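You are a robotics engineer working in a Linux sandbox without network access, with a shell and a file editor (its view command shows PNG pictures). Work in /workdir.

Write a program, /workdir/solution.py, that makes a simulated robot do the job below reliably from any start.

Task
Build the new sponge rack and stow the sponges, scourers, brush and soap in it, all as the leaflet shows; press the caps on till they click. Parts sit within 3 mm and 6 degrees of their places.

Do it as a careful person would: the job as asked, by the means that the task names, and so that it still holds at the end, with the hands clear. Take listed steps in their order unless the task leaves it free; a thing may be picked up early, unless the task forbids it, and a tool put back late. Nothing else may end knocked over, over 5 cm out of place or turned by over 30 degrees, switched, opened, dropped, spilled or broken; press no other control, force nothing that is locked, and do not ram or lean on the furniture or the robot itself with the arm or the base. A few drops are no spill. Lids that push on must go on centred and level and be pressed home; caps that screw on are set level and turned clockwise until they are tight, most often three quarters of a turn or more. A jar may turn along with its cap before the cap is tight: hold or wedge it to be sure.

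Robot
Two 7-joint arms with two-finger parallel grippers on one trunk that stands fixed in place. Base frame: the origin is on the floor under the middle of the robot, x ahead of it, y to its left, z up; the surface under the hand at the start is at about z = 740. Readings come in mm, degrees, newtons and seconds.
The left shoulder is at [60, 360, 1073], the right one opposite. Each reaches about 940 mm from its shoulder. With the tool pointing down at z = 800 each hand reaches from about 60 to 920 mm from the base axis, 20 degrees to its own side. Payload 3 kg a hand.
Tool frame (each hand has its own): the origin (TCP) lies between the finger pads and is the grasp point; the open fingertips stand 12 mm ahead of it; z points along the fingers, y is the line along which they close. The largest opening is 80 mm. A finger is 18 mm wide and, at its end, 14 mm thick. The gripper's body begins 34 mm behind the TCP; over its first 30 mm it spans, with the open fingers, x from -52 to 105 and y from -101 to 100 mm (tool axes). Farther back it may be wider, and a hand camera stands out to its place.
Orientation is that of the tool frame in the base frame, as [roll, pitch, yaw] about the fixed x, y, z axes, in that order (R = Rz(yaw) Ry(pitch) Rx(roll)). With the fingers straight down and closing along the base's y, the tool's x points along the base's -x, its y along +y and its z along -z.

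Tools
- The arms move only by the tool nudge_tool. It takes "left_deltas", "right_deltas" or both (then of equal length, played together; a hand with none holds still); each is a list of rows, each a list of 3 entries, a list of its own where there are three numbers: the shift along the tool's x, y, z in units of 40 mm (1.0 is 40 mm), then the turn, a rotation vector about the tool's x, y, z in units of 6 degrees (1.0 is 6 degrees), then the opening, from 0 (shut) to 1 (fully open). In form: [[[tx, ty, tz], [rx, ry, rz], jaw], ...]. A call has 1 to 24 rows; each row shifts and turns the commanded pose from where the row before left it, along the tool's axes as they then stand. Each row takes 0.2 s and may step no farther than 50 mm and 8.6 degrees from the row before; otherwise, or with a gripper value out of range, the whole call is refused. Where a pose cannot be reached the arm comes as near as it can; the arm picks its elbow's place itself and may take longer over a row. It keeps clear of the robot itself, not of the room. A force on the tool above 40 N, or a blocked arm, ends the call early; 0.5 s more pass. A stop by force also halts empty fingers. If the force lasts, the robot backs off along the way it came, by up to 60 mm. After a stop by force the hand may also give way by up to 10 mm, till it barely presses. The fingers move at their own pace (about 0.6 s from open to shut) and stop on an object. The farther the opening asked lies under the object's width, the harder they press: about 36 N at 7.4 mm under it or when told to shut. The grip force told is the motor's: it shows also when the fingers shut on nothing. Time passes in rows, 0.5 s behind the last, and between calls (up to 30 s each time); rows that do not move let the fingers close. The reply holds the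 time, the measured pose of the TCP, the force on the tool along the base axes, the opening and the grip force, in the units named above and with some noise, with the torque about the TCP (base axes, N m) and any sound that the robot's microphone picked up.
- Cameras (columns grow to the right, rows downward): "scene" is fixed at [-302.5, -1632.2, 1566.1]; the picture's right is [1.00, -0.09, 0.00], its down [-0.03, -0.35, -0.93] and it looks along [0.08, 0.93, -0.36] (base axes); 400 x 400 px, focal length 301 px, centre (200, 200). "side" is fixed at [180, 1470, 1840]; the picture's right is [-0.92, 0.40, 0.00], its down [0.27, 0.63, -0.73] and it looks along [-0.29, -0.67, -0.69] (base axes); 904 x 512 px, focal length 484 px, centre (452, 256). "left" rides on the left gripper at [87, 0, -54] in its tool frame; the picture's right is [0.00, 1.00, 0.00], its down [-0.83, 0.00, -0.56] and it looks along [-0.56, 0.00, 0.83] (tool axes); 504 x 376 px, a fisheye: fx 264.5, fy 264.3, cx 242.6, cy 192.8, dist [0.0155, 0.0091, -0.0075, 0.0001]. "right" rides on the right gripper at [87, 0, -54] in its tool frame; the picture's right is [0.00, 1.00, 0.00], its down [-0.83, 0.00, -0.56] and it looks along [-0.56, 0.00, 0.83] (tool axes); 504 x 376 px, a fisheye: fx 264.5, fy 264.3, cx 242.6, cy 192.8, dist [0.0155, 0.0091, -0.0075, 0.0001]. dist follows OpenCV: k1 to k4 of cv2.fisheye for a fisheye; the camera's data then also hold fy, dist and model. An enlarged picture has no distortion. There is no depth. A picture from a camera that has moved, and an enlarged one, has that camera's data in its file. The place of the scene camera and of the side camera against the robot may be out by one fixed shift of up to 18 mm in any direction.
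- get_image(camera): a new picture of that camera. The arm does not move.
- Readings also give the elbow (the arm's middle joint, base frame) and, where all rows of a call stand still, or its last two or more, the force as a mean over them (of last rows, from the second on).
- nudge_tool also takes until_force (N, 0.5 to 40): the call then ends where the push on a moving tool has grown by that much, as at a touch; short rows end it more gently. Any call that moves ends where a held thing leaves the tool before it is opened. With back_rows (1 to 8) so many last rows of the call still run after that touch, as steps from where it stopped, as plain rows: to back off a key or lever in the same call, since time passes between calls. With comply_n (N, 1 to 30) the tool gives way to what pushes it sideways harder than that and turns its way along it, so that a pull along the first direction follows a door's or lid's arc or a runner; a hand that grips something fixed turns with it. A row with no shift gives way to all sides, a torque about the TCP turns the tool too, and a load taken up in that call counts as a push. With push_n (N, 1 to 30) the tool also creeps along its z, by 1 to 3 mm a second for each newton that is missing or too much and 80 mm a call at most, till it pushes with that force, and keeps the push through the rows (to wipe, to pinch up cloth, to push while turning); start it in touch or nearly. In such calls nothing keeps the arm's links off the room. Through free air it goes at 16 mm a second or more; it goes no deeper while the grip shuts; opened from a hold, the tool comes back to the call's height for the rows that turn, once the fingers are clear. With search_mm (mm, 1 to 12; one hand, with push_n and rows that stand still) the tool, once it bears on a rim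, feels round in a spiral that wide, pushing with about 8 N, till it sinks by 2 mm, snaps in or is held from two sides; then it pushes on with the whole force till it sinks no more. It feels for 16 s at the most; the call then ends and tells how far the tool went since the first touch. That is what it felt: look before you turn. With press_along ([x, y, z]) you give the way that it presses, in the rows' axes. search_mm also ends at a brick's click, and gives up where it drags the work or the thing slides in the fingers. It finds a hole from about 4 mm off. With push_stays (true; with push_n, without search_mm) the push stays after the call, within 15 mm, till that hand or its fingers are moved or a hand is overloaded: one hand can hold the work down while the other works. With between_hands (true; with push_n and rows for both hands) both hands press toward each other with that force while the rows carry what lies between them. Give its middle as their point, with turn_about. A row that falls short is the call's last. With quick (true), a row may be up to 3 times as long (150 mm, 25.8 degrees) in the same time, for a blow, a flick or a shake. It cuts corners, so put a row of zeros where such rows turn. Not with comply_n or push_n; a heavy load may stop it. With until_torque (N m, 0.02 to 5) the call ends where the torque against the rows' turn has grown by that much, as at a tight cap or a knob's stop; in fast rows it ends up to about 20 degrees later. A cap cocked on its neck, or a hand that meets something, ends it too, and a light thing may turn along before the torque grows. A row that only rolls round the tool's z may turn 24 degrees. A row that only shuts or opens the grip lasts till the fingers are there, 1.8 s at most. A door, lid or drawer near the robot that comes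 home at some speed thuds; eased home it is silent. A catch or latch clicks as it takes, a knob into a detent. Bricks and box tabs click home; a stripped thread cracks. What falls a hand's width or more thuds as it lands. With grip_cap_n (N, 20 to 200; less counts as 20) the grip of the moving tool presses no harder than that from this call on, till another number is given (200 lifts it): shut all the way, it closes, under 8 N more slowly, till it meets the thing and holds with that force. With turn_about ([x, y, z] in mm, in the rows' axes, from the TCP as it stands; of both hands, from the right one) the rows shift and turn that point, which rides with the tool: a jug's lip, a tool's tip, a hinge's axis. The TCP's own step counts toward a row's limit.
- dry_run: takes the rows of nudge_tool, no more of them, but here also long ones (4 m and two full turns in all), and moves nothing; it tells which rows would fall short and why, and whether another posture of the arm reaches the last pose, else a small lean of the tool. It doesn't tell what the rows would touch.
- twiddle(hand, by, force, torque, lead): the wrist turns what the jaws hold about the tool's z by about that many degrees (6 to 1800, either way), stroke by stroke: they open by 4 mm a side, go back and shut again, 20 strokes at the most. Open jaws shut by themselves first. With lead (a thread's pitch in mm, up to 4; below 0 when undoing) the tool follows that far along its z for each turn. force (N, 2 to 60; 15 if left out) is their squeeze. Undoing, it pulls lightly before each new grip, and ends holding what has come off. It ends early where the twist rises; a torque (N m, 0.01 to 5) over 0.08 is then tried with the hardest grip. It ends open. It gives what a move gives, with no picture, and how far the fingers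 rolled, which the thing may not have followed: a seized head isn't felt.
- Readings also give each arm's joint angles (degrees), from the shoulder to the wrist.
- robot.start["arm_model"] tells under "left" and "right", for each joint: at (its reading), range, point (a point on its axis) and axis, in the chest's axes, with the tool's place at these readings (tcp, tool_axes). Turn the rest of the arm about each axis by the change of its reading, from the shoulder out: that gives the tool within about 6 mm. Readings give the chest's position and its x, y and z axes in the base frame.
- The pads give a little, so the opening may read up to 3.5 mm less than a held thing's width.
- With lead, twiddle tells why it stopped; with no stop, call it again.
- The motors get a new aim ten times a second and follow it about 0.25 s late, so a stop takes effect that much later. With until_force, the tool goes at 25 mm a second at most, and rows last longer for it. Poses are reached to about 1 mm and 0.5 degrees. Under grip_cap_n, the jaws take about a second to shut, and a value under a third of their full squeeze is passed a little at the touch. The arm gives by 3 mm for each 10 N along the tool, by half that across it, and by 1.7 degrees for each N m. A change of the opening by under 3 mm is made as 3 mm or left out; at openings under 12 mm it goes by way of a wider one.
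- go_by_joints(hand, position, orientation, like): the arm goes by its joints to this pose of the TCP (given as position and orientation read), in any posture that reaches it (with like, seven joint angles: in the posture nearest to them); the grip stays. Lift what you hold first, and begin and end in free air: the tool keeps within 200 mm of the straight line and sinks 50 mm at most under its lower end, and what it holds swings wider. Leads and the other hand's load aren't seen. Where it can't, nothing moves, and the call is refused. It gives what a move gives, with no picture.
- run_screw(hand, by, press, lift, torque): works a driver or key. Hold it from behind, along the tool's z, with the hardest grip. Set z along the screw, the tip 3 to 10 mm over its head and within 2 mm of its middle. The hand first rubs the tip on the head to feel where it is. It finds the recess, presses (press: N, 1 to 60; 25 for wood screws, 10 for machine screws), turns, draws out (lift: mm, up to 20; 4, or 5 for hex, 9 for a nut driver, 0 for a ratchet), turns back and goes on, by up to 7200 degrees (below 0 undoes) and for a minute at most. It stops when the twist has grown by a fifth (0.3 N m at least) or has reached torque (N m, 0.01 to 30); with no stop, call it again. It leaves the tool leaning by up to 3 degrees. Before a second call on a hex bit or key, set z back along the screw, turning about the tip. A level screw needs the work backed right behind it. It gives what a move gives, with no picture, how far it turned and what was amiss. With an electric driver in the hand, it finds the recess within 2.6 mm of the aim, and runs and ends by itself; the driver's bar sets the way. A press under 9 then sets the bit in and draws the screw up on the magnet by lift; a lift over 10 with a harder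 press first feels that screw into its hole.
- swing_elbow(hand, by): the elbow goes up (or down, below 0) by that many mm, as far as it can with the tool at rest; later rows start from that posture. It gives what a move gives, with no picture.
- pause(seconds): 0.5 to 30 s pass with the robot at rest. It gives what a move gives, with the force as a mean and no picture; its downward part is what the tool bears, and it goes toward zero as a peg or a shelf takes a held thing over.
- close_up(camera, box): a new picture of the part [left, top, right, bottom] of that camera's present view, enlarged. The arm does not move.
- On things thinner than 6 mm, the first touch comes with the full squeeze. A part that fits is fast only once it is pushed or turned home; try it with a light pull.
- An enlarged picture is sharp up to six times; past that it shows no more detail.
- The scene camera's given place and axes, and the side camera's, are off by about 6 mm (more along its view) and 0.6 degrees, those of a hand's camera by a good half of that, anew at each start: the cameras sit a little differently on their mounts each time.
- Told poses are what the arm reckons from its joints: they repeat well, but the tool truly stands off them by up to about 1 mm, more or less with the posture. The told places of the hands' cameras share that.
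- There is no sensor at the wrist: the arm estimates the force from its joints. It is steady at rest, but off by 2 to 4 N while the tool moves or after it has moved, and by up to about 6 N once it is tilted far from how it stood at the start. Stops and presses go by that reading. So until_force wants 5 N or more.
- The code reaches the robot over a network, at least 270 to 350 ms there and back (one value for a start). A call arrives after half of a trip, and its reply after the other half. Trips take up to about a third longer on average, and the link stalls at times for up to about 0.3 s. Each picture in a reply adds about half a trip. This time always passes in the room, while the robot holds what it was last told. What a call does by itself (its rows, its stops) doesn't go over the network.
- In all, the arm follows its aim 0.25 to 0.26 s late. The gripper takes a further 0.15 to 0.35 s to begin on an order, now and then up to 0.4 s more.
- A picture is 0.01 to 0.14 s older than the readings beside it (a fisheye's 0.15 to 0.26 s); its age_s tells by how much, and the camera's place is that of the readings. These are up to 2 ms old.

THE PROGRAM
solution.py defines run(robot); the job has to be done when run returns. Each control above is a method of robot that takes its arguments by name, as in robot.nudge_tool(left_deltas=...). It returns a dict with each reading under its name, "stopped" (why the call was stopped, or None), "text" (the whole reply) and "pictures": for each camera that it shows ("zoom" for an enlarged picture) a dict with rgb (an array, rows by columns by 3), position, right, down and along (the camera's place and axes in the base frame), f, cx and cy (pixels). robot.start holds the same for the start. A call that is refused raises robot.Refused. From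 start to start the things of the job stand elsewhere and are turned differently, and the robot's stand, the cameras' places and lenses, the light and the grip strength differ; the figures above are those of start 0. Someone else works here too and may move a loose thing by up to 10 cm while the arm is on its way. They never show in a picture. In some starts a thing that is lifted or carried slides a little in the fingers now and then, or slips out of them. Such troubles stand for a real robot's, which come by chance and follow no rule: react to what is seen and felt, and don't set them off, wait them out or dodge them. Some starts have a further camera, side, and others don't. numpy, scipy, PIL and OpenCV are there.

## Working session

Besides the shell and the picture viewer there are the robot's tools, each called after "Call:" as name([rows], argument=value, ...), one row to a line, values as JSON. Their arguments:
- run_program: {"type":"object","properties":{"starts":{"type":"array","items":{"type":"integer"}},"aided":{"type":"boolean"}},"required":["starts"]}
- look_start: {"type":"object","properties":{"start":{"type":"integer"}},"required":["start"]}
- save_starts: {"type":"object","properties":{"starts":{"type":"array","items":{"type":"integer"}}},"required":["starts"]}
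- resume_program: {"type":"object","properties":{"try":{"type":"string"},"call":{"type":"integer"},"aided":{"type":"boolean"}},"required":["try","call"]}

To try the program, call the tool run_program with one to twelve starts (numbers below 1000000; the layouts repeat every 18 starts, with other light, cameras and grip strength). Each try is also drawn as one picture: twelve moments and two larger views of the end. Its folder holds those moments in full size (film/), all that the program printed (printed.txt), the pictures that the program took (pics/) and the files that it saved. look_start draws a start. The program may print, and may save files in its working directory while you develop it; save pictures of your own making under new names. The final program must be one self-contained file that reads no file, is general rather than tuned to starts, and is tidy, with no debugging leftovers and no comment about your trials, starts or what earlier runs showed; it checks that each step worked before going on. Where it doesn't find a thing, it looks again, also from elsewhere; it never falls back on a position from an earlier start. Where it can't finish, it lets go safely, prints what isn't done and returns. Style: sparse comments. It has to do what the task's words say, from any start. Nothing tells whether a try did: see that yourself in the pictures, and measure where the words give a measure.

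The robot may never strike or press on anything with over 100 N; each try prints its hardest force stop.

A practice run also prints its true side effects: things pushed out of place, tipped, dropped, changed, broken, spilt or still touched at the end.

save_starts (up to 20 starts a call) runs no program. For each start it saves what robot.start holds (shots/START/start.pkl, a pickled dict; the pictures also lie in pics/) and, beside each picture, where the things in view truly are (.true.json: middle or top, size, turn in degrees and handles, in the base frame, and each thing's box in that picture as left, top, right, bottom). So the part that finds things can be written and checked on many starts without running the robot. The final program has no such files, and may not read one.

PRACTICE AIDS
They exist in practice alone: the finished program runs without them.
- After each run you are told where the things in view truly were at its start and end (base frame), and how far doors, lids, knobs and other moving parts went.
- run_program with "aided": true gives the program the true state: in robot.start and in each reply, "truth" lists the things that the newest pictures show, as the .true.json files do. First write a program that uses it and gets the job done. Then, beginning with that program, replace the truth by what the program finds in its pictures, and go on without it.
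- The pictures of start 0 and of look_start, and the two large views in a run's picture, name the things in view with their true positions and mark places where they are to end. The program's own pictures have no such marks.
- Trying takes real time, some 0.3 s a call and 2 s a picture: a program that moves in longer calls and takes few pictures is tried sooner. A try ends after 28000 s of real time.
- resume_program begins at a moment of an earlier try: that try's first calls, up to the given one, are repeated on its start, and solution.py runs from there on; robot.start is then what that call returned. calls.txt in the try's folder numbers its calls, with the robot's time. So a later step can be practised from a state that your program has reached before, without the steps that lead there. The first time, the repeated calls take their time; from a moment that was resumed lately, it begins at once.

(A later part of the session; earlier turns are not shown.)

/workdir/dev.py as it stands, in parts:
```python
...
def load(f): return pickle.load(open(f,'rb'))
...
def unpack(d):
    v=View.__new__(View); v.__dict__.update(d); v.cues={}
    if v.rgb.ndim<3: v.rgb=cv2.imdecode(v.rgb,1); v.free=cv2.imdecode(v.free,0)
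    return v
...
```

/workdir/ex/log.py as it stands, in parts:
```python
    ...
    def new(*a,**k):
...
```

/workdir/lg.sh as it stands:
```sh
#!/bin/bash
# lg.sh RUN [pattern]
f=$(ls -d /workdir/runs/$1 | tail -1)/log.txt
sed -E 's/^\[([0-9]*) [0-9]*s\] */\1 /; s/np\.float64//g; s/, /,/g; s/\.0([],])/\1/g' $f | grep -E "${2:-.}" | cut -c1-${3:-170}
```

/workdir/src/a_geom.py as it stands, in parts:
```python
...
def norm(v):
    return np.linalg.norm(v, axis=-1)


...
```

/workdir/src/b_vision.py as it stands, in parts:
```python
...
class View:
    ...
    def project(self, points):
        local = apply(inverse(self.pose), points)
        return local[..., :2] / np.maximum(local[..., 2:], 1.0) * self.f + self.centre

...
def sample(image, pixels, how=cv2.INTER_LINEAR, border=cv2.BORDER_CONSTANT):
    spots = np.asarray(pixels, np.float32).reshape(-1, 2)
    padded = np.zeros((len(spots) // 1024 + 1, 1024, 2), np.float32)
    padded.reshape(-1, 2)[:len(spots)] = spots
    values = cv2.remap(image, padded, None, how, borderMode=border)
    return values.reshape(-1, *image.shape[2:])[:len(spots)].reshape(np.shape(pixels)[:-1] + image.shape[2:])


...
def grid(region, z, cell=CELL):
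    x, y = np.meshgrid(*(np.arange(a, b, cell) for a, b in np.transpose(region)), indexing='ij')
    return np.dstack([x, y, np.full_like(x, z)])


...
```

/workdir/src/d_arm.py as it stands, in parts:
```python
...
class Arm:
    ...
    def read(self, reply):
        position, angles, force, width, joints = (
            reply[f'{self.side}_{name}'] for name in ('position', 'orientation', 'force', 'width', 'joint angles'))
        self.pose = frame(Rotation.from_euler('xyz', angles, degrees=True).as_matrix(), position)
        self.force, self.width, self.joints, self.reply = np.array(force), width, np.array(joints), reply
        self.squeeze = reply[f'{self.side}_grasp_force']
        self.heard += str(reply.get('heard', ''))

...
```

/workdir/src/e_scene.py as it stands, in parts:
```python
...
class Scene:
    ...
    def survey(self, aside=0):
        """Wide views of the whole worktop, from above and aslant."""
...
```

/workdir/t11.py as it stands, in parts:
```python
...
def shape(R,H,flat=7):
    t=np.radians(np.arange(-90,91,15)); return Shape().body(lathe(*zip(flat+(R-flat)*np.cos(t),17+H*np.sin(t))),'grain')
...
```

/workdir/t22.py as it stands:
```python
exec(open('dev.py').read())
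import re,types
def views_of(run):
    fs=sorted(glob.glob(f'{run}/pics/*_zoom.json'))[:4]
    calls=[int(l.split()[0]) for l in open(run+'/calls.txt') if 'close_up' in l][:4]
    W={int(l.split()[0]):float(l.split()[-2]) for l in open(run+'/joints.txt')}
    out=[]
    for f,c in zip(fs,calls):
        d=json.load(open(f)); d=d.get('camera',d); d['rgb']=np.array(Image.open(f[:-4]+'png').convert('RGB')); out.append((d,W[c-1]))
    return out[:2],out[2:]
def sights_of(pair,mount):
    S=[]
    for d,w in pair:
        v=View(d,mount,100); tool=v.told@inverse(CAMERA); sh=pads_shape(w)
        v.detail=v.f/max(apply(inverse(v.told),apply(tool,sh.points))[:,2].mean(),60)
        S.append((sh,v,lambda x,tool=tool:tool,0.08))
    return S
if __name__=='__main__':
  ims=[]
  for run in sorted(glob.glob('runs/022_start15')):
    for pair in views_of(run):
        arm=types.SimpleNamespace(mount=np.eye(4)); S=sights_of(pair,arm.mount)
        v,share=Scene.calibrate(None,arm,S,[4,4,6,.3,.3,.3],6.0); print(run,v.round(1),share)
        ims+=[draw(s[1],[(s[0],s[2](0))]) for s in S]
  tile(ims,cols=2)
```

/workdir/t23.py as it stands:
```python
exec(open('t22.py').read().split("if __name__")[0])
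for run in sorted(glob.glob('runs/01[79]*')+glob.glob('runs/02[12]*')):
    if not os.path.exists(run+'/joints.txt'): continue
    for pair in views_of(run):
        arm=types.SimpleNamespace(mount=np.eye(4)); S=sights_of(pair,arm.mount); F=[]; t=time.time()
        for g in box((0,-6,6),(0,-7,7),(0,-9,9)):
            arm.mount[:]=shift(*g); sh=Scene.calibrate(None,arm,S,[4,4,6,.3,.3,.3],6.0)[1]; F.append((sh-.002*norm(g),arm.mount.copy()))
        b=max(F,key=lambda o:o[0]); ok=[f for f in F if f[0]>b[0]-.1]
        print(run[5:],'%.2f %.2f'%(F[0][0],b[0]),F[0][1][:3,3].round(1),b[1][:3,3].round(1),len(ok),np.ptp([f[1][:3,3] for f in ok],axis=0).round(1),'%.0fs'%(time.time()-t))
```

```bash
cd /workdir && ./lg.sh 022_start17 . 170 | awk '/advance yellow/{f=1} f' | grep -v -E ' fit (cap|tall|short|red|green|blue|soap|brush|scourer|sponge b|drip)' | head -100
```

```text
370 == advance yellow sponge 0
374 fit yellow sponge 0.93 [-0.2,-0.1,0] [-0,-0,-0.1] f80
377 plan yellow sponge left  slant 0->0 yaw -87->-91 grip [0,-0,25] open 73 59 goal [528.4,164.1,774.4,88.8,0] 0.3s
381 refine sponge basket [526.5,106.5,771.8,88.7,0] 0.62 [-0.3,0.3,-0.3] f92
385 refine yellow sponge [402.3,-144.3,750.5,93.7,0] 0.94 [0.8,-0.2,1.7] f93
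385 plan yellow sponge left  slant 0->0 yaw -86->-91 grip [0,-0,25] open 73 59 goal [528.3,164.2,774.3,88.7,0] 0.3s
390 refine yellow sponge [402.3,-143.8,750.3,93.3,0] 0.09 [-0,0.6,-0.2] f94
390 TROUBLE in pick the yellow sponge is no longer where it was
391 == advance red sponge 0
396 fit yellow sponge 0.01 [-0,-0,0] [0,0,0] f95
405 refine yellow sponge [401.7,-143.5,749.2,94.8,0] 0.02 [-0.6,0.8,-1.3] f107
405 SEARCH yellow sponge
405 rearrange right [121,-28,-86,142,-38,63,-177]
407 rearranged right [30,-25,2,140,1,65,32]
419 cand yellow sponge [[424.2,-127,751.8,92.1,3],[441.4,-142.2,748,2.3,5.5],[440.4,-109.1,748.3,2.3,5]] 0s
423 refine yellow sponge [424.9,-126,749.6,92.7,0] 0.82 [0.4,0.4,-2.2] f108
423 plan red sponge right  slant 10->10 yaw -268->89 grip [11,0,25] open 57 59 goal [525.7,48.3,774.3,88.7,0] 1.5s
427 refine sponge basket [525.8,106.2,771.6,88.5,0] 0.47 [-0.7,-0.2,-0.2] f109
431 refine red sponge [403.1,-265.4,749,92.3,0] 0.81 [-0.9,-0.8,0.1] f110
431 plan red sponge right  slant 10->10 yaw -268->88 grip [-11,0,25] open 57 59 goal [525.1,48.2,774.1,88.5,0] 1.6s
431 rearrange right [61,-29,-59,165,-19,31,-69]
433 rearranged right [14,-31,1,145,0,66,-75]
437 refine red sponge [402.8,-265.9,750.1,92,0] 0.98 [-0.3,-0.5,1.1] f111
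437 refine red sponge [402.9,-265.6,749.7,92.1,0] 0.88 [0.1,0.3,-0.4] f112
441 right in row 3 (right hand): the held thing left the tool; the commanded pose   [403.1,-276.5,775.6] [0.2,-0.4,0.1] 29.2
442 right in row 3 (right hand): the held thing left the tool; the commanded pose   [403,-276.6,776.2] [-0.4,-0.8,0.3] 35.5
446 picked width 35.5 6.1
447 TRUE red dish sponge in tool [-10.9,0.6,16.4] est [-7.6,-0,15] -88.0 0
447 grip red sponge [0.72] best 0.72 [-0.1,0.1,0.2] [-0.9,0,-0.1] f114
449 TRUE red dish sponge in tool [-10.7,0.6,16.6] est [-7.6,0,15] -92.0 0
449 grip red sponge [0.67] best 0.67 [-0.1,0.2,0.2] [-1.3,0.1,-0] f115
452 release [-0.2 -2.8  2. ] width 35.5 thing [525.2,48.4,774.2,88.3,0.2]
456 == advance red sponge 1
460 refine red sponge [524.2,50.6,772.9,87.8,0] 0.88 [-1,2.2,-1.4] f116
460 MISS red sponge [-0.9,2.4] 1.3 0.7
462 fit yellow sponge 1.00 [-0.5,-0.1,0] [0,-0,-0.2] f117
462 plan red sponge right  slant 0->0 yaw 88->88 grip [-0,0,24] open 57 59 goal [525.4,47.3,774.1,88.5,0] 1.1s
466 refine sponge basket [526,106.6,771.6,88.5,0] 0.48 [0.3,0.4,0.1] f122
470 refine red sponge [524.2,50.3,772.6,87.8,0] 0.84 [-0,-0.3,-0.2] f123
470 plan red sponge right  slant 0->0 yaw 88->89 grip [-0,0,24] open 57 59 goal [525.6,47.5,774.2,88.5,0] 1.2s
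474 refine red sponge [523.7,49.9,773.9,87.6,0] 0.98 [-0.6,-0.4,1.3] f124
474 refine red sponge [523.9,50.2,773.4,87.7,0] 0.86 [0.3,0.3,-0.5] f125
478 right in row 3 (right hand): the held thing left the tool; the commanded pose   [524.8,49.5,797.3] [-1.4,-2.1,1.1] 29.2
482 picked width 34.9 6.8
483 TRUE red dish sponge in tool [-1.8,0.2,11.6] est [-1.1,0,11.1] -92.0 0
483 grip red sponge [0.77] best 0.78 [-0.2,-0.1,-1.3] [-0.5,0,-0] f127
485 TRUE red dish sponge in tool [-2.3,0,11.6] est [-1.1,0,11.1] -91.0 0
485 grip red sponge [0.75] best 0.78 [-0.2,-0.2,-1.3] [-0.2,0,-0] f128
488 release [-1.2 -1.9  4.8] width 34.9 thing [525.5,47.8,774.7,88.5,0.2]
492 == advance red sponge 2
496 refine red sponge [525.4,47.7,773.1,87.9,0] 0.95 [-0.2,-0.1,-1.6] f129
496 SITS red sponge [0.1,-0.6] 1.1 0.6
496 == advance yellow sponge 1
498 fit yellow sponge 1.00 [0.7,0.3,-0] [0,-0,-0.2] f130
504 plan yellow sponge right  slant 0->0 yaw -267->89 grip [20,0,25] open 57 59 goal [528.3,164.3,774.2,88.5,0] 1.3s
510 refine sponge basket [525.8,106.2,771.5,88.5,0] 0.49 [-0.2,-0.4,-0.1] f141
514 refine yellow sponge [425,-125.9,749.5,92.7,0] 0.86 [0.1,0.1,-0.1] f142
514 plan yellow sponge right  slant 0->0 yaw -267->89 grip [20,0,25] open 57 59 goal [528.2,164.1,774.1,88.5,0] 1.1s
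518 refine yellow sponge [424.5,-126.7,750.6,92.3,0] 0.93 [-0.4,-0.9,1.1] f143
518 refine yellow sponge [424.7,-126.1,750.1,92.5,0] 0.90 [0.2,0.6,-0.5] f144
520 right in row 11 (right hand): the force on the tool changed by as much as was   [424.2,-106.8,783.8] [-1.4,-2.3,-0.7] 56.8
520 TROUBLE in pick the fingers do not get down to the yellow sponge
522 == advance yellow sponge 2
524 fit yellow sponge 1.00 [0.7,-0.2,0.1] [0,-0,-0.1] f145
529 plan yellow sponge left  slant 10->10 yaw -87->-91 grip [9,0,25] open 57 59 goal [528.2,164.1,774.1,88.5,0] 1.4s
532 rearrange left [-51,-1,85,125,1,55,94]
534 rearranged left [28,-6,7,121,1,65,94]
537 refine sponge basket [527,106.2,772.1,88.9,0] 0.62 [1.1,-0,0.6] f156
541 refine yellow sponge [426.3,-125.2,750.6,93,0] 0.80 [1.6,0.9,0.5] f157
541 plan yellow sponge right  slant 20->20 yaw -267->89 grip [22,0,27] open 57 59 goal [528.4,164.1,774.4,88.9,0] 1.1s
548 refine yellow sponge [424.6,-127.1,751.5,92.3,0] 0.98 [-1.7,-1.8,0.9] f158
548 refine yellow sponge [425.2,-126.5,750.1,92.2,0] 0.80 [0.6,0.6,-1.5] f159
550 right in row 12 (right hand): the force on the tool changed by as much as was   [425.2,-104.2,786] [0.5,-0.5,0.3] 56.8
550 TROUBLE in pick the fingers do not get down to the yellow sponge
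552 == advance yellow sponge 3
554 fit yellow sponge 1.00 [0.3,0.3,0.1] [0,-0,-0] f160
560 plan yellow sponge left  slant 20->20 yaw -88->-91 grip [18,0,27] open 57 59 goal [528.4,164.1,774.4,88.9,0] 1.2s
562 rearrange left [-21,0,56,125,-0,55,95]
564 rearranged left [27,-6,7,121,1,65,94]
567 refine sponge basket [527,106,772.2,88.9,0] 0.60 [-0,-0.2,0.1] f171
572 refine yellow sponge [426.3,-125.4,750.7,92.9,0] 0.83 [1,1.1,0.6] f172
572 plan yellow sponge right  slant 0->0 yaw -267->89 grip [20,0,29] open 57 59 goal [528.4,164,774.5,88.9,0] 1.0s
579 refine yellow sponge [424.5,-126.9,751,92.3,0] 0.93 [-1.7,-1.5,0.3] f173
579 refine yellow sponge [425.3,-126.4,750,92.4,0] 0.83 [0.7,0.5,-1] f174
581 right in row 12 (right hand): the force on the tool changed by as much as was   [424.1,-106.9,784.1] [-1,-1.5,-0.2] 56.8
581 TROUBLE in pick the fingers do not get down to the yellow sponge
583 == advance yellow sponge 4
585 fit yellow sponge 1.00 [0.3,0.2,0.1] [0,-0,-0.1] f175
598 refine scourer [583.7,-88,749.2,0,0] 0.96 [0.8,-1,1.5] f186
598 plan yellow sponge left  slant 10->10 yaw -88->-91 grip [19,0,25] open 57 59 goal [528.4,164,774.5,88.9,0] 1.2s
603 refine sponge basket [526.9,105.8,772.3,88.9,0] 0.61 [-0.1,-0.1,0.1] f187
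607 refine yellow sponge [426,-125.4,750.5,93,0] 0.82 [0.8,1,0.5] f188
607 plan yellow sponge right  slant 0->0 yaw -267->89 grip [20,0,29] open 57 59 goal [528.4,163.9,774.5,88.9,0] 1.0s
614 refine yellow sponge [424.7,-127,751.2,92.3,0] 0.93 [-1.4,-1.5,0.7] f189
614 refine yellow sponge [425.3,-126.3,750.2,92.5,0] 0.85 [0.6,0.6,-0.9] f190
616 right in row 12 (right hand): the force on the tool changed by as much as was   [425.4,-106.3,784.6] [-2.3,-0.3,-0.4] 56.8
616 TROUBLE in pick the fingers do not get down to the yellow sponge
618 == advance yellow sponge 5
620 fit yellow sponge 1.00 [0.2,0.1,0.1] [0,-0,-0.1] f191
626 plan yellow sponge left  slant 10->10 yaw -88->-91 grip [19,0,25] open 57 59 goal [528.4,163.9,774.5,88.9,0] 1.1s
```

```bash
cd /workdir && sed -i 's/    for pair in views_of(run):/    for pair in filter(None,views_of(run)):/' t23.py && python t23.py; ./lg.sh 022_start8 . 170 | awk '/advance cap/{f=1} f' | grep -v -E ' fit (tall|short|red|green|blue|soap|brush|scourer|sponge b|drip|yellow)' | head -90
```

```text
019_start11 0.79 0.79 [-0.6 -0.2  0.8] [-0.6 -0.3  0.6] 7 [0.1 0.1 0.4] 1s
019_start11 0.76 0.76 [ 0.5  1.9 -0.4] [ 0.5  1.9 -0.4] 11 [0.2 0.2 0.4] 1s
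019_start12 0.80 0.80 [-1.6  1.7 -2.8] [-1.6  1.7 -2.8] 9 [0.1 0.1 0.4] 1s
019_start12 0.72 0.72 [-1.4  0.6 -2.7] [-1.4  0.6 -2.7] 14 [0.1 0.2 0.4] 1s
019_start16 0.80 0.80 [-1.6 -2.7  0.8] [-1.6 -2.7  0.8] 12 [0.1 0.1 0.2] 1s
019_start16 0.77 0.82 [-2.3  1.9 10.3] [-2.4  1.9 10.4] 8 [0.1 0.1 0.2] 1s
019_start4 0.80 0.80 [ 2.8 -1.1  9.1] [ 2.8 -1.1  9.1] 8 [0.1 0.1 0.2] 1s
019_start4 0.77 0.77 [-0.7  1.3 -9.5] [-0.7  1.3 -9.5] 7 [0.1 0.1 0.2] 1s
019_start5 0.80 0.80 [1.7 1.4 3.6] [1.7 1.4 3.6] 12 [0.1 0.2 0.5] 1s
019_start5 0.77 0.77 [ 0.3 -0.8 -0.9] [ 0.3 -0.8 -0.9] 16 [0.1 0.1 0.3] 1s
019_start6 0.80 0.80 [-2.7 -1.1 -0.2] [-2.7 -1.1 -0.2] 12 [0.2 0.2 0.4] 1s
019_start6 0.79 0.79 [-1.6 -3.6  0.9] [-1.6 -3.6  0.9] 12 [0.2 0.2 0.4] 1s
021_start10 0.80 0.80 [2.5 1.5 3.3] [2.5 1.5 3.3] 9 [0.1 0.1 0.3] 1s
021_start10 0.74 0.74 [-2.5  1.4 -0.9] [-2.5  1.4 -0.9] 14 [0.1 0.3 0.5] 1s
021_start13 0.75 0.75 [ 1.8 -2.7 -9.7] [ 1.8 -2.7 -9.7] 6 [0.1 0.1 0.3] 1s
021_start13 0.74 0.76 [ 1.3  2.9 -3.2] [ 1.4  3.  -2.9] 11 [0.1 0.2 0.6] 1s
021_start14 0.81 0.81 [-1.2  0.6  0.6] [-1.2  0.6  0.6] 10 [0.1 0.1 0.3] 1s
021_start14 0.77 0.77 [ 0.5 -0.8 -8.1] [ 0.5 -0.8 -8.1] 14 [0.2 0.2 0.5] 1s
021_start7 0.81 0.81 [ 1.9  2.3 -1. ] [ 1.9  2.3 -1. ] 8 [0.  0.1 0.2] 1s
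021_start7 0.74 0.75 [ 1.6 -0.5  1.2] [ 1.6 -0.5  1.2] 12 [0.1 0.1 0.3] 1s
021_start8 0.80 0.80 [ 1.4  3.9 -1.8] [ 1.4  3.9 -1.8] 8 [0.1 0.1 0.3] 1s
021_start8 0.77 0.77 [ 0.3 -1.  -3.9] [ 0.3 -1.  -3.9] 15 [0.1 0.3 0.6] 1s
021_start9 0.80 0.80 [0.6 2.9 0.4] [0.6 2.9 0.4] 7 [0.1 0.1 0.3] 1s
021_start9 0.79 0.79 [ 0.9  3.5 -9.2] [ 0.9  3.5 -9.2] 11 [0.1 0.1 0.3] 1s
022_start13 0.74 0.74 [ 1.8 -2.7 -9.7] [ 1.8 -2.7 -9.7] 5 [0.1 0.1 0.2] 1s
022_start13 0.74 0.76 [ 1.3  2.9 -3.2] [ 1.4  3.  -2.9] 11 [0.1 0.2 0.6] 1s
022_start14 0.81 0.81 [-1.2  0.6  0.6] [-1.2  0.6  0.6] 11 [0.1 0.1 0.3] 1s
022_start14 0.77 0.77 [ 0.5 -0.8 -8.1] [ 0.5 -0.8 -8.1] 14 [0.2 0.2 0.5] 1s
022_start15 0.79 0.79 [ 0.2  0.5 -6.7] [ 0.2  0.5 -6.7] 6 [0.  0.1 0.3] 1s
022_start15 0.24 0.78 [-3.4 -0.4 -2.4] [-3.5  4.3 -9. ] 6 [0.  0.1 0.2] 1s
022_start17 0.81 0.81 [-1.2 -4.1 -5. ] [-1.2 -4.1 -5. ] 9 [0.1 0.2 0.4] 1s
022_start17 0.75 0.75 [ 0.2  2.1 -3.2] [ 0.2  2.1 -3.3] 13 [0.1 0.2 0.4] 1s
022_start22 0.79 0.79 [-0.6 -2.   5.1] [-0.6 -2.   5.1] 10 [0.1 0.2 0.3] 1s
022_start22 0.76 0.76 [-1.8  2.6 -2.5] [-1.8  2.6 -2.5] 9 [0.1 0.1 0.3] 1s
022_start23 0.81 0.81 [-1.7  0.1  1.3] [-1.7  0.1  1.3] 11 [0.2 0.3 0.6] 1s
022_start23 0.80 0.81 [-0.2  0.3 -4.9] [-0.2  0.3 -4.7] 12 [0.1 0.2 0.4] 1s
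022_start24 0.79 0.79 [ 0.3  0.1 -4.6] [ 0.3  0.1 -4.6] 14 [0.1 0.1 0.4] 1s
022_start24 0.78 0.78 [ 3.2  1.1 -3.1] [ 3.2  1.1 -3.1] 12 [0.1 0.3 0.7] 1s
022_start8 0.80 0.80 [ 1.4  3.9 -1.8] [ 1.4  3.9 -1.8] 8 [0.1 0.1 0.3] 1s
022_start8 0.77 0.77 [ 0.3 -1.  -3.9] [ 0.3 -1.  -3.9] 15 [0.1 0.3 0.6] 1s
873 == advance cap 0
875 fit cap 0.94 [0.2,0.4,-0] [0,-0,-0] f272
875 fit cap 0.81 [0.8,0.5,-0] [-0,0,-0] f273
875 plan cap left  slant 0->0 yaw -59->-90 grip [-0,0,16] open 29 27 goal [524.9,334.2,896.9,-30,0] 1.4s
879 refine tall post [524.6,334.3,798.8,1.6,0] 0.73 [-0.3,0.1,0.2] f275
883 refine cap [309.4,-82,748.3,0.6,0] 0.96 [0.8,1.1,-0.2] f276
883 plan cap left  slant 0->0 yaw -59->-60 grip [-0,0,20] open 34 27 goal [524.6,334.3,897,0,0] 1.6s
887 refine cap [307.7,-80.5,750.9,-0.4,0] 0.96 [-1.7,1.5,2.6] f277
887 refine cap [309.2,-81.8,748.6,-0.8,0] 0.91 [1.5,-1.3,-2.3] f278
890 fit cap 0.96 [-0.9,0.3,0.1] [0,-0,-0] f279
894 picked width 21.1 29.1
895 TRUE pot brush in tool [-104.4,66.7,34.9] est [0.4,0,9.7] -128.0 0
895 grip cap [0.95] best 0.96 [-0.1,0,0.8] [-0.6,-0.3,-0] f280
897 TRUE tall post in tool [-1.4,0.1,108.2] est [0.4,-0,9.7] -92.0 0
897 grip cap [0.95] best 0.97 [-0.2,0,0.8] [-0.1,0,0] f281
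900 left in row 8 (left hand): the force on the tool changed by as much as was as  [525.3,333.9,919] [-0.2,0.2,1.6] 21.1
900 release [-0.2  0.2  1.6] width 21.1 thing [525.1,334.2,899.4,0.2,0.1]
904 == advance cap 1
908 refine cap [525,334.1,899.1,0.1,0] 0.99 [-0,-0.1,-0.4] f282
908 SITS cap [0.5,-0.2] 2.1 0.0
912 left in row 11 (left hand): the force on the tool changed by as much as was a {'heard': 'snap'} [524.8,334.3,931.3] [-0.5,-0.2,0.6] 0.0
915 PRESSED True
915 == advance cap 0
917 fit cap 1.00 [0.4,0.6,-0] [-0,0,-0] f285
917 NO plan 4s
923 refine tall post [525.5,66.3,799,-0.2,0] 0.77 [0.1,-0.1,0.4] f287
928 refine cap [438.6,31.3,749.3,-25.9,90] 0.77 [0.7,-0.2,0.9] f288
928 plan cap right  slant 0->90 yaw 64->59 grip [-4,-7,11] open 25 27 goal [525.5,66.3,897.1,0,0] 3.7s
937 refine cap [438.1,30.6,749.4,-26.4,90] 0.75 [-0.4,-0.7,0.1] f289
937 refine cap [438.5,31.2,749.2,-26.1,90] 0.75 [0.3,0.6,-0.2] f290
939 right in row 12 (right hand): the force on the tool changed by as much as was   [445,39.5,762.2] [1.3,-0.5,0] 25.0
939 TROUBLE in pick the fingers do not get down to the cap
941 == advance cap 1
943 fit cap 0.68 [0.5,0,-0] [-0,-0,-0] f293
943 plan cap right  slant 0->90 yaw 64->59 grip [-4,-7,11] open 25 27 goal [525.5,66.3,897.1,0,0] 3.8s
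947 refine tall post [525.2,65,799.2,-0.1,0] 0.70 [-0.3,-1.2,0.2] f295
947 rearrange right [-11,34,59,99,-16,67,-99]
949 rearranged right [35,-6,7,121,1,65,-109]
953 refine cap [439,30.5,749.4,-25.4,90] 0.92 [0.4,-0.6,0.2] f296
953 plan cap right  slant 0->90 yaw 65->62 grip [-4,-8,11] open 25 27 goal [525.2,65,897.2,0,0] 3.9s
957 refine cap [438.4,30.1,749.9,-25.9,90] 0.88 [-0.4,-0.4,0.5] f297
957 refine cap [438.7,30.4,749.6,-25.6,90] 0.90 [0.2,0.3,-0.2] f298
959 right in row 12 (right hand): the force on the tool changed by as much as was   [446,41.3,761.4] [0.5,-0.8,2] 25.0
959 TROUBLE in pick the fingers do not get down to the cap
961 == advance cap 2
963 fit cap 0.72 [0.6,-0.1,-0.1] [0,0,-0] f301
963 plan cap right  slant 0->90 yaw 64->60 grip [-4,-7,11] open 25 27 goal [525.2,65,897.2,0,0] 3.8s
967 refine tall post [525.3,64.7,799.5,0,0] 0.76 [0.1,-0.3,0.4] f303
971 refine cap [438.9,30,749.2,-25.6,90] 0.78 [0.2,-0.4,-0.4] f304
971 plan cap right  slant 0->90 yaw 64->60 grip [-4,-7,11] open 25 27 goal [525.3,64.7,897.4,0,0] 3.7s
975 refine cap [438.2,30.1,749.9,-26.2,90] 0.88 [-0.6,-0,0.6] f305
975 refine cap [438.7,30.1,749.4,-25.7,90] 0.82 [0.4,0.1,-0.5] f306
977 right in row 12 (right hand): the force on the tool changed by as much as was   [443.7,40,762] [1.6,-0.8,0] 25.0
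977 TROUBLE in pick the fingers do not get down to the cap
979 == advance cap 3
981 fit cap 0.78 [0.4,0,-0] [-0,-0,-0] f309
981 plan cap right  slant 0->90 yaw 64->60 grip [-4,-7,11] open 25 27 goal [525.3,64.7,897.4,0,0] 3.9s
985 refine tall post [525.1,64.7,799.1,0.1,0] 0.72 [-0.2,-0,-0.4] f311
989 refine cap [438.9,30.1,749,-25.6,90] 0.81 [0.1,0.1,-0.4] f312
989 plan cap right  slant 15->105 yaw 64->90 grip [-4,-7,9] open 25 27 goal [525.1,64.7,897.2,30,0] 4.0s
993 refine cap [438.4,30,749.9,-25.8,90] 0.86 [-0.4,-0.2,0.9] f313
993 refine cap [438.8,30.1,749.5,-25.5,90] 0.83 [0.3,0.1,-0.4] f314
995 TROUBLE in pick the fingers do not get down to the cap
998 == advance cap 4
1001 fit cap 0.73 [0.6,0.1,-0] [-0,-0,-0] f317
1001 plan cap right  slant 0->90 yaw 65->60 grip [-4,-7,11] open 25 27 goal [525.1,64.7,897.2,0,0] 4.0s
1005 refine tall post [525.1,64.8,798.9,0.2,0] 0.73 [-0,0.1,-0.3] f319
1009 refine cap [438.9,30.2,749,-25.7,90] 0.79 [0.1,0.1,-0.5] f320
1009 plan cap right  slant 15->105 yaw 64->83 grip [-5,-7,9] open 25 27 goal [525.1,64.8,897,30,0] 3.9s
1014 refine cap [438.3,30,749.7,-26,90] 0.87 [-0.6,-0.2,0.8] f321
1014 refine cap [438.7,30.2,749.4,-25.8,90] 0.81 [0.4,0.2,-0.4] f322
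1016 right in row 12 (right hand): the force on the tool changed by as much as was   [442.4,38.9,762.5] [0.5,-2.7,1.3] 25.0
1016 TROUBLE in pick the fingers do not get down to the cap
1018 == advance cap 5
1021 fit cap 0.60 [0.6,-0.3,-0.1] [-0,0,-0] f325
1021 plan cap right  slant 0->90 yaw 64->68 grip [-5,-7,11] open 25 27 goal [525.1,64.8,897,15,0] 3.7s
1025 refine tall post [525,64.7,799.1,0.3,0] 0.75 [-0.1,-0.1,0.3] f327
1029 refine cap [438.8,30.3,749.1,-26.3,90] 0.78 [0.2,0.1,-0.2] f328
1029 plan cap right  slant 0->90 yaw 64->68 grip [-5,-7,11] open 25 27 goal [525,64.7,897.2,15,0] 3.8s
1033 refine cap [438.2,30.3,749.9,-26.4,90] 0.89 [-0.6,-0.1,0.8] f329
1033 refine cap [438.7,30.4,749.4,-26.3,90] 0.81 [0.4,0.1,-0.4] f330
1035 right in row 12 (right hand): the force on the tool changed by as much as was   [443.4,38.9,761.9] [2.3,-0.8,-0.2] 25.0
1035 TROUBLE in pick the fingers do not get down to the cap
1037 == advance cap 6
1039 fit cap 0.65 [0.4,-0.1,-0] [-0,-0,-0] f333
1039 plan cap right  slant 0->90 yaw 64->68 grip [-5,-7,11] open 25 27 goal [525,64.7,897.2,15,0] 3.8s
1043 refine tall post [525,65,799.1,0.4,0] 0.79 [-0,0.3,-0.1] f335
1047 refine cap [438.8,30.4,749.5,-25.2,90] 0.74 [0,0.1,0] f336
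1047 plan cap right  slant 0->90 yaw 65->68 grip [-5,-7,11] open 25 27 goal [525,65,897.1,15,0] 3.6s
1051 refine cap [437.9,30.3,750,-26.3,90] 0.89 [-0.7,-0.2,0.5] f337
```

```bash
cd /workdir && cat sh.py; python sh.py 022_start8 f288 f289 f296; ./lg.sh 022_start8 STOCK 3000 | sed 's/.*mats/mats/'
```

```text
import sys,glob
from PIL import Image
d=sorted(glob.glob(f'/workdir/runs/{sys.argv[1]}*'))[-1] if not sys.argv[1].startswith('runs') else sys.argv[1]
ims=[]
for n in sys.argv[2:]:
    i=Image.open(f'{d}/f{int(n):03d}.jpg'); ims+=[i.crop((x,0,x+504,504)) for x in range(0,i.width,504)]
c=min(4,len(ims)); k=1 if len(ims)<=4 else .75; s=int(504*k)
M=Image.new('RGB',(s*c,s*((len(ims)+c-1)//c)))
for n,i in enumerate(ims): M.paste(i.resize((s,s)),(s*(n%c),s*(n//c)))
M.save('/workdir/v/a.png')
mats [([360,200,750,90,0],[150,74]),([454,-110,750,90,0],[130,158]),([457.1,504.6,750,1.3,0],[159,125])] cpu 127Traceback (most recent call last):
  File "/workdir/sh.py", line 6, in <module>
    i=Image.open(f'{d}/f{int(n):03d}.jpg'); ims+=[i.crop((x,0,x+504,504)) for x in range(0,i.width,504)]
                         ~~~^^^
ValueError: invalid literal for int() with base 10: 'f288'
```

View /workdir/v/a.png

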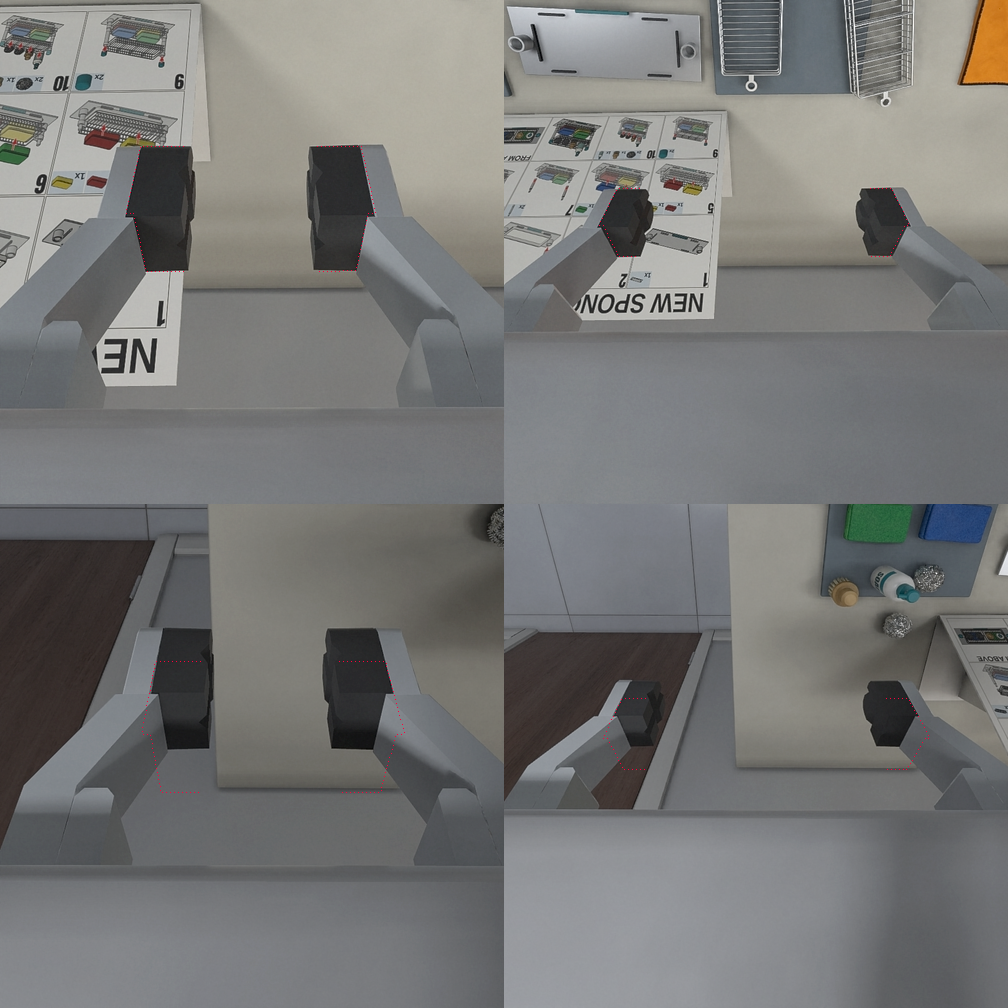

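```bash
cd /workdir && python sh.py 022_start8 288 289 296 && python - <<'EOF'
exec(open('dev.py').read())
import re
d=load('runs/022_start8/survey.pkl'); V=[unpack(v) for v in d['views']]
c=np.array([440,35,750.])
ims=[Image.open('v/a.png').convert('RGB').resize((1008,504))]
best=sorted(V,key=lambda v:norm(v.project(c)-np.array(v.free.shape[::-1])/2))[:2]
out=[]
for v in best:
    g=grid(np.array([[360,-50],[530,120]]),750,1/3); im=sample(v.rgb,v.project(g))[::-1,::-1]; out.append(np.clip(255*(im/230.)**.8,0,255).astype(np.uint8))
M=Image.new('RGB',(1020,1014)); M.paste(ims[0],(0,0)); M.paste(Image.fromarray(np.hstack(out)),(0,504)); M.save('v/a.png')
EOF
```

```text
(no output)
```

View /workdir/v/a.png

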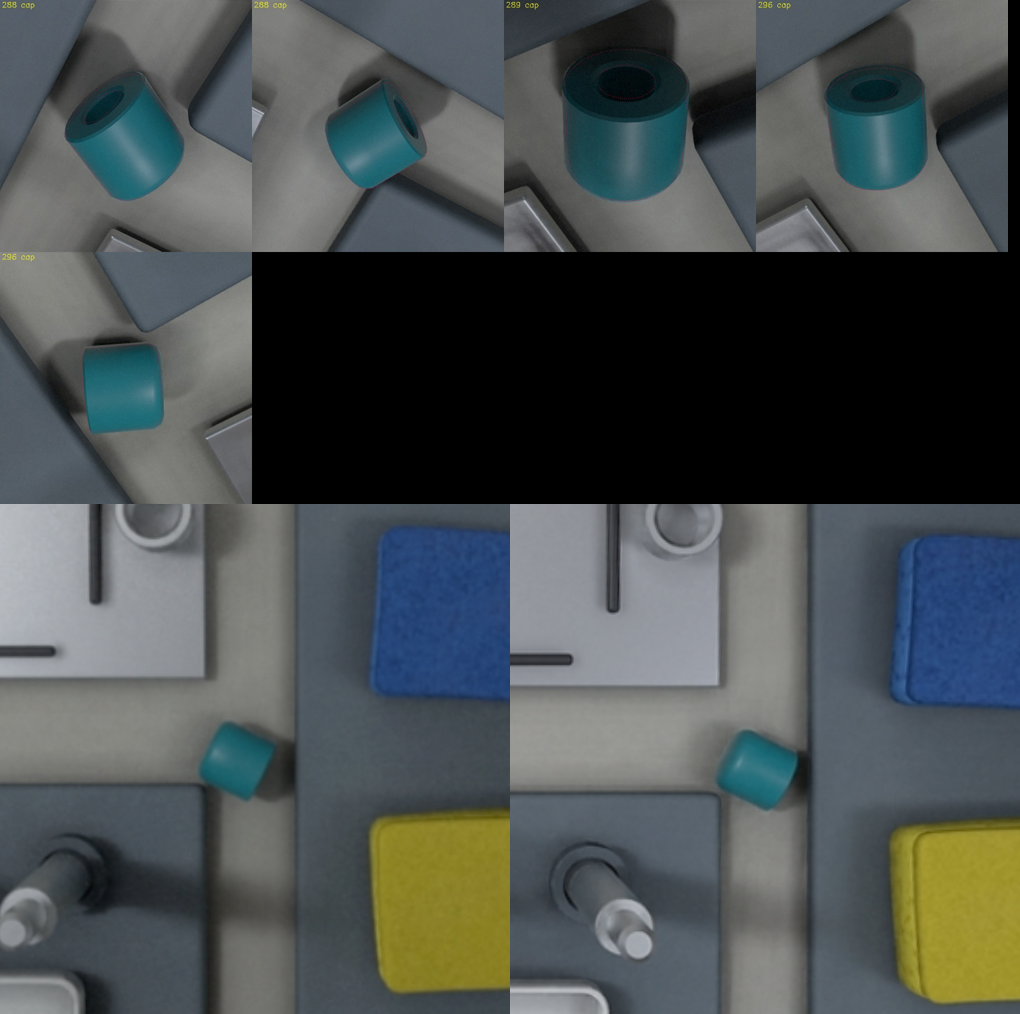

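```bash
cd /workdir && for s in 8 14 22; do echo == $s; ./lg.sh 022_start$s . 180 | awk '/advance drip/{f=1} /advance short|make_room/{f=0} f' | grep -v -E ' fit (tall|short|red|green|blue|soap|brush|scourer|sponge b|cap|yellow)|rearr' | head -32; done; python sits.py '022*' | cut -c1-200
```

```text
== 8
207 == advance drip pan 0
209 fit drip pan 0.67 [-0.6,0.6,0.1] [0,0,0.2] f21
209 plan drip pan left  slant 10->10 yaw -90->-90 grip [-1,-41,17] open 6 8 goal [524.8,200.8,745.2,90.1,0] 0.6s
213 refine base [524.4,200.6,738.6,-90,0] 0.60 [-0.4,-0.1,0.4] f26
218 refine drip pan [331.4,200.4,748.6,90,0] 0.91 [-0,0.2,-0] f27
218 plan drip pan left  slant 10->10 yaw -90->-90 grip [-1,-41,17] open 6 8 goal [524.4,200.6,745.6,90,0] 0.6s
225 refine drip pan [331.5,201.7,749.1,90.1,0] 0.93 [0.2,1.3,0.5] f28
225 refine drip pan [331.4,200.9,749,90,0] 0.87 [-0.1,-0.8,-0.1] f29
227 left in row 14 (left hand): the force on the tool changed by as much as was a  [371.3,201.6,767.2] [-2.1,1.7,6.8] 5.8
227 TROUBLE in pick the fingers do not get down to the drip pan
229 == advance drip pan 1
231 fit drip pan 0.61 [0.9,-0,0.2] [-0,-0,-0] f32
231 plan drip pan left  slant 10->10 yaw -270->-270 grip [1,-41,17] open 6 8 goal [524.4,200.6,745.6,90,0] 0.6s
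235 refine base [524.3,200.8,738.5,-89.9,0] 0.55 [-0,0.2,-0.1] f37
240 refine drip pan [331.8,200.7,748.5,90.1,0] 0.95 [0.4,-0.3,-0.5] f38
240 plan drip pan left  slant 10->10 yaw -270->-270 grip [1,-41,17] open 6 8 goal [524.3,200.8,745.5,90.1,0] 0.6s
244 refine drip pan [331.4,199.1,749,90.1,0] 0.83 [-0.4,-1.5,0.5] f39
244 refine drip pan [331.6,200,749.1,90.1,0] 0.89 [0.2,0.9,0] f40
246 left in row 14 (left hand): the force on the tool changed by as much as was a  [372.4,199.9,767.6] [0.1,0.6,-1] 6.1
247 fit drip pan 0.80 [-0.5,-1,0.1] [-0,-0,-0] f41
251 picked width 2.6 18.0
252 TRUE drip pan in tool [-1.7,39.8,8.9] est [-0.9,41,10.5] -90.0 0
252 grip drip pan [0.78] best 0.79 [0.1,-0.2,0.2] [-0,-0,0.2] f42
254 TRUE drip pan in tool [-1.6,40.2,9.2] est [-0.9,41,10.5] -90.0 0
254 grip drip pan [0.82] best 0.82 [0,-0,0.1] [-0,-0,0.1] f43
257 left in row 3 (left hand): the force on the tool changed by as much as was as  [566,202,767.3] [-1.4,3.3,-2.1] 2.6
257 release [-1.4  3.3 -2.1] width 2.6 thing [525,201,748.8,90.1,0.1]
261 == advance drip pan 2
266 refine drip pan [524.5,202.4,748.3,90.1,1.7] 0.86 [-0.6,1.2,-0.4] f44
266 MISS drip pan [0.1,1.3] 6.2 1.7
268 plan drip pan left  slant 2->0 yaw -90->-90 grip [0,-41,17] open 15 8 goal [524.3,200.4,745.5,90.1,0] 0.2s
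272 refine base [524.6,200.5,738.5,-90,0] 0.62 [0.3,-0.3,0] f51
== 14
195 == advance drip pan 0
197 fit drip pan 0.69 [-0.4,-0.5,0.1] [-0,0,-0.1] f20
197 plan drip pan left  slant 0->0 yaw -91->-89 grip [-44,-41,17] open 10 8 goal [578.8,149.7,744.9,91.4,0] 0.9s
203 refine base [578.9,149.8,738.1,-88.7,0] 0.57 [0.1,0.1,0.2] f25
207 refine drip pan [355.5,200.6,748.4,88.9,0] 0.93 [0.1,0.4,-0.5] f26
207 plan drip pan left  slant 0->0 yaw -91->-89 grip [-44,-41,17] open 10 8 goal [578.9,149.8,745.1,91.3,0] 0.9s
211 refine drip pan [354.6,200.1,748.9,88.9,0] 0.96 [-0.9,-0.6,0.5] f27
211 refine drip pan [355.2,200.6,748.7,88.9,0] 0.93 [0.6,0.6,-0.2] f28
214 fit drip pan 0.92 [-0.7,-0.1,0.2] [-0,0,-0.1] f29
218 picked width 2.5 19.7
219 TRUE drip pan in tool [44.7,-40.3,8] est [44,-41,9.2] -91.0 0
219 grip drip pan [0.71] best 0.71 [0.4,-0.1,1.2] [0,0.1,-0] f30
221 TRUE drip pan in tool [44.5,-39.6,8.3] est [44,-41,9.2] -89.0 0
221 grip drip pan [0.68] best 0.75 [0.1,0.2,1] [-0,0,-0.1] f31
224 release [0.7 0.5 2.4] width 2.5 thing [579.3,149.5,745.4,91.3,0.1]
228 == advance drip pan 1
232 refine drip pan [580.6,150.2,744.8,91.4,0] 0.90 [1.3,0.7,-0.6] f32
232 MISS drip pan [1.8,0.4] 0.3 0.1
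234 plan drip pan left  slant 0->0 yaw -89->-89 grip [0,-41,20] open 6 8 goal [578.2,149.7,745.1,91.3,0] 0.6s
238 refine base [579.1,149.8,738.2,-88.7,0] 0.52 [0.3,0,0.1] f38
242 refine drip pan [580.4,150.2,745,91.4,0] 0.92 [-0.2,-0,0.1] f39
242 plan drip pan left  slant 10->10 yaw -89->-89 grip [23,-41,17] open 6 8 goal [578.5,149.7,745.2,91.3,0] 0.5s
246 refine drip pan [579.9,150.1,745.7,91.4,0] 0.75 [-0.5,-0,0.7] f40
246 refine drip pan [580.2,150.1,745.4,91.4,0] 0.85 [0.3,0,-0.3] f41
248 left in row 13 (left hand): the force on the tool changed by as much as was a  [619.9,171.7,763.7] [-0.9,0.6,-0.6] 5.8
248 TROUBLE in pick the fingers do not get down to the drip pan
250 == advance drip pan 2
254 refine drip pan [580.5,150.2,744.9,91.4,0] 0.92 [0.3,0,-0.5] f42
254 SITS drip pan [1.4,0.3] 0.3 0.1
== 22
190 == advance drip pan 0
192 fit drip pan 0.71 [0.4,0.5,0.3] [-0,0,0.1] f20
194 plan drip pan left  slant 0->0 yaw -79->-269 grip [-44,41,20] open 22 8 goal [572.9,90.8,745.8,-88.7,0] 2.0s
198 refine base [573.1,91.1,738.8,-88.6,0] 0.54 [0.3,0.3,0] f26
203 refine drip pan [353,172.1,749.3,100.6,0] 0.93 [0.7,0.6,-0] f27
203 plan drip pan left  slant 0->0 yaw -79->-269 grip [-44,41,20] open 22 8 goal [573.1,91.1,745.8,-88.6,0] 1.7s
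206 TROUBLE in pick the left arm stands badly for carrying the drip pan
207 == advance drip pan 1
209 fit drip pan 0.67 [0.2,-0.2,0.3] [-0,0,0] f29
212 plan drip pan right  slant 0->0 yaw -259->-269 grip [22,41,20] open 22 8 goal [573.1,91.1,745.8,91.4,0] 1.8s
220 refine base [572.5,89.7,739.3,-89,0] 0.54 [-0.6,-1.4,0.5] f35
225 refine drip pan [352.9,171.2,748.8,100.3,0] 0.85 [-0.1,-0.9,-0.5] f36
225 plan drip pan right  slant 0->0 yaw -260->-269 grip [22,41,20] open 22 8 goal [572.5,89.7,746.3,91,0] 1.0s
229 refine drip pan [352.5,169.8,749.6,100.2,0] 0.75 [-0.4,-1.4,0.8] f37
229 refine drip pan [352.7,171.2,749.1,100.2,0] 0.83 [0.3,1.4,-0.5] f38
232 fit drip pan 0.62 [0,0,0.4] [-0,0,0.1] f39
236 picked width 2.3 30.2
237 TRUE drip pan in tool [22.2,-40,10.4] est [22.6,-41,11] -79.0 0
237 grip drip pan [0.4] best 0.41 [-0.2,-0.1,-0.8] [-0.2,0,0] f40
239 TRUE drip pan in tool [22.3,-39.5,11] est [22.6,-41,11] -89.0 0
239 grip drip pan [0.33] best 0.45 [0.5,0.1,1.1] [-0,-0.1,0.2] f41
242 right in row 3 (right hand): the force on the tool changed by as much as was a  [530.9,110.8,767.4] [0.4,-1.3,-0.3] 2.3
242 release [ 0.4 -1.3 -0.3] width 2.3 thing [572.4,89.1,748.4,91.2,0.1]
246 == advance drip pan 2
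250 refine drip pan [571.9,89.4,745.9,91.2,0] 0.86 [-0.5,0.3,-2.5] f42
250 SITS drip pan [-0.6,-0.3] 0.4 0.2
drip pan  n13 true [0.0, 0.2]±[1.2, 1.7] max 4.1 | seen [0.4, 0.1]±[1.0, 1.7] | seen-true [0.4, -0.1]±[0.6, 0.5] | abs meas err [-0.0, 0.1]±[0.6, 0.5]
post      n26 true [-0.2, 0.0]±[0.8, 0.4] max 1.9 | seen [0.0, 0.1]±[0.5, 0.5] | seen-true [0.2, 0.0]±[0.9, 0.5] | abs meas err [-0.1, 0.2]±[0.5, 0.4]
basket    n14 true [0.0, 0.1]±[0.7, 0.5] max 1.4 | seen [0.3, 0.3]±[0.8, 0.4] | seen-true [0.3, 0.3]±[0.7, 0.5] | abs meas err [0.0, 0.4]±[0.6, 0.5]
sponge    n29 true [-0.3, -0.6]±[0.9, 1.1] max 3.2 | seen [-0.1, -0.3]±[0.6, 0.9] | seen-true [0.2, 0.3]±[0.7, 0.6] | abs meas err [0.0, 0.5]±[0.6, 0.7]
scourer   n24 true [0.5, -0.1]±[1.0, 1.5] max 3.9 | seen [-0.2, 0.1]±[0.6, 1.4] | seen-true [-0.6, 0.2]±[0.8, 0.6] | abs meas err [-0.4, 0.0]±[0.4, 0.6]
brush     n13 true [-0.6, -0.5]±[0.9, 0.8] max 2.7 | seen [-0.9, 0.0]±[0.6, 0.7] | seen-true [-0.3, 0.5]±[0.8, 0.5] | abs meas err [-0.4, 0.2]±[0.6, 0.2]
soap      n11 true [-0.6, -0.6]±[1.1, 0.8] max 2.0 | seen [-0.4, 0.1]±[0.9, 0.6] | seen-true [0.2, 0.7]±[0.8, 0.6] | abs meas err [-0.0, 0.4]±[0.7, 0.5]
```

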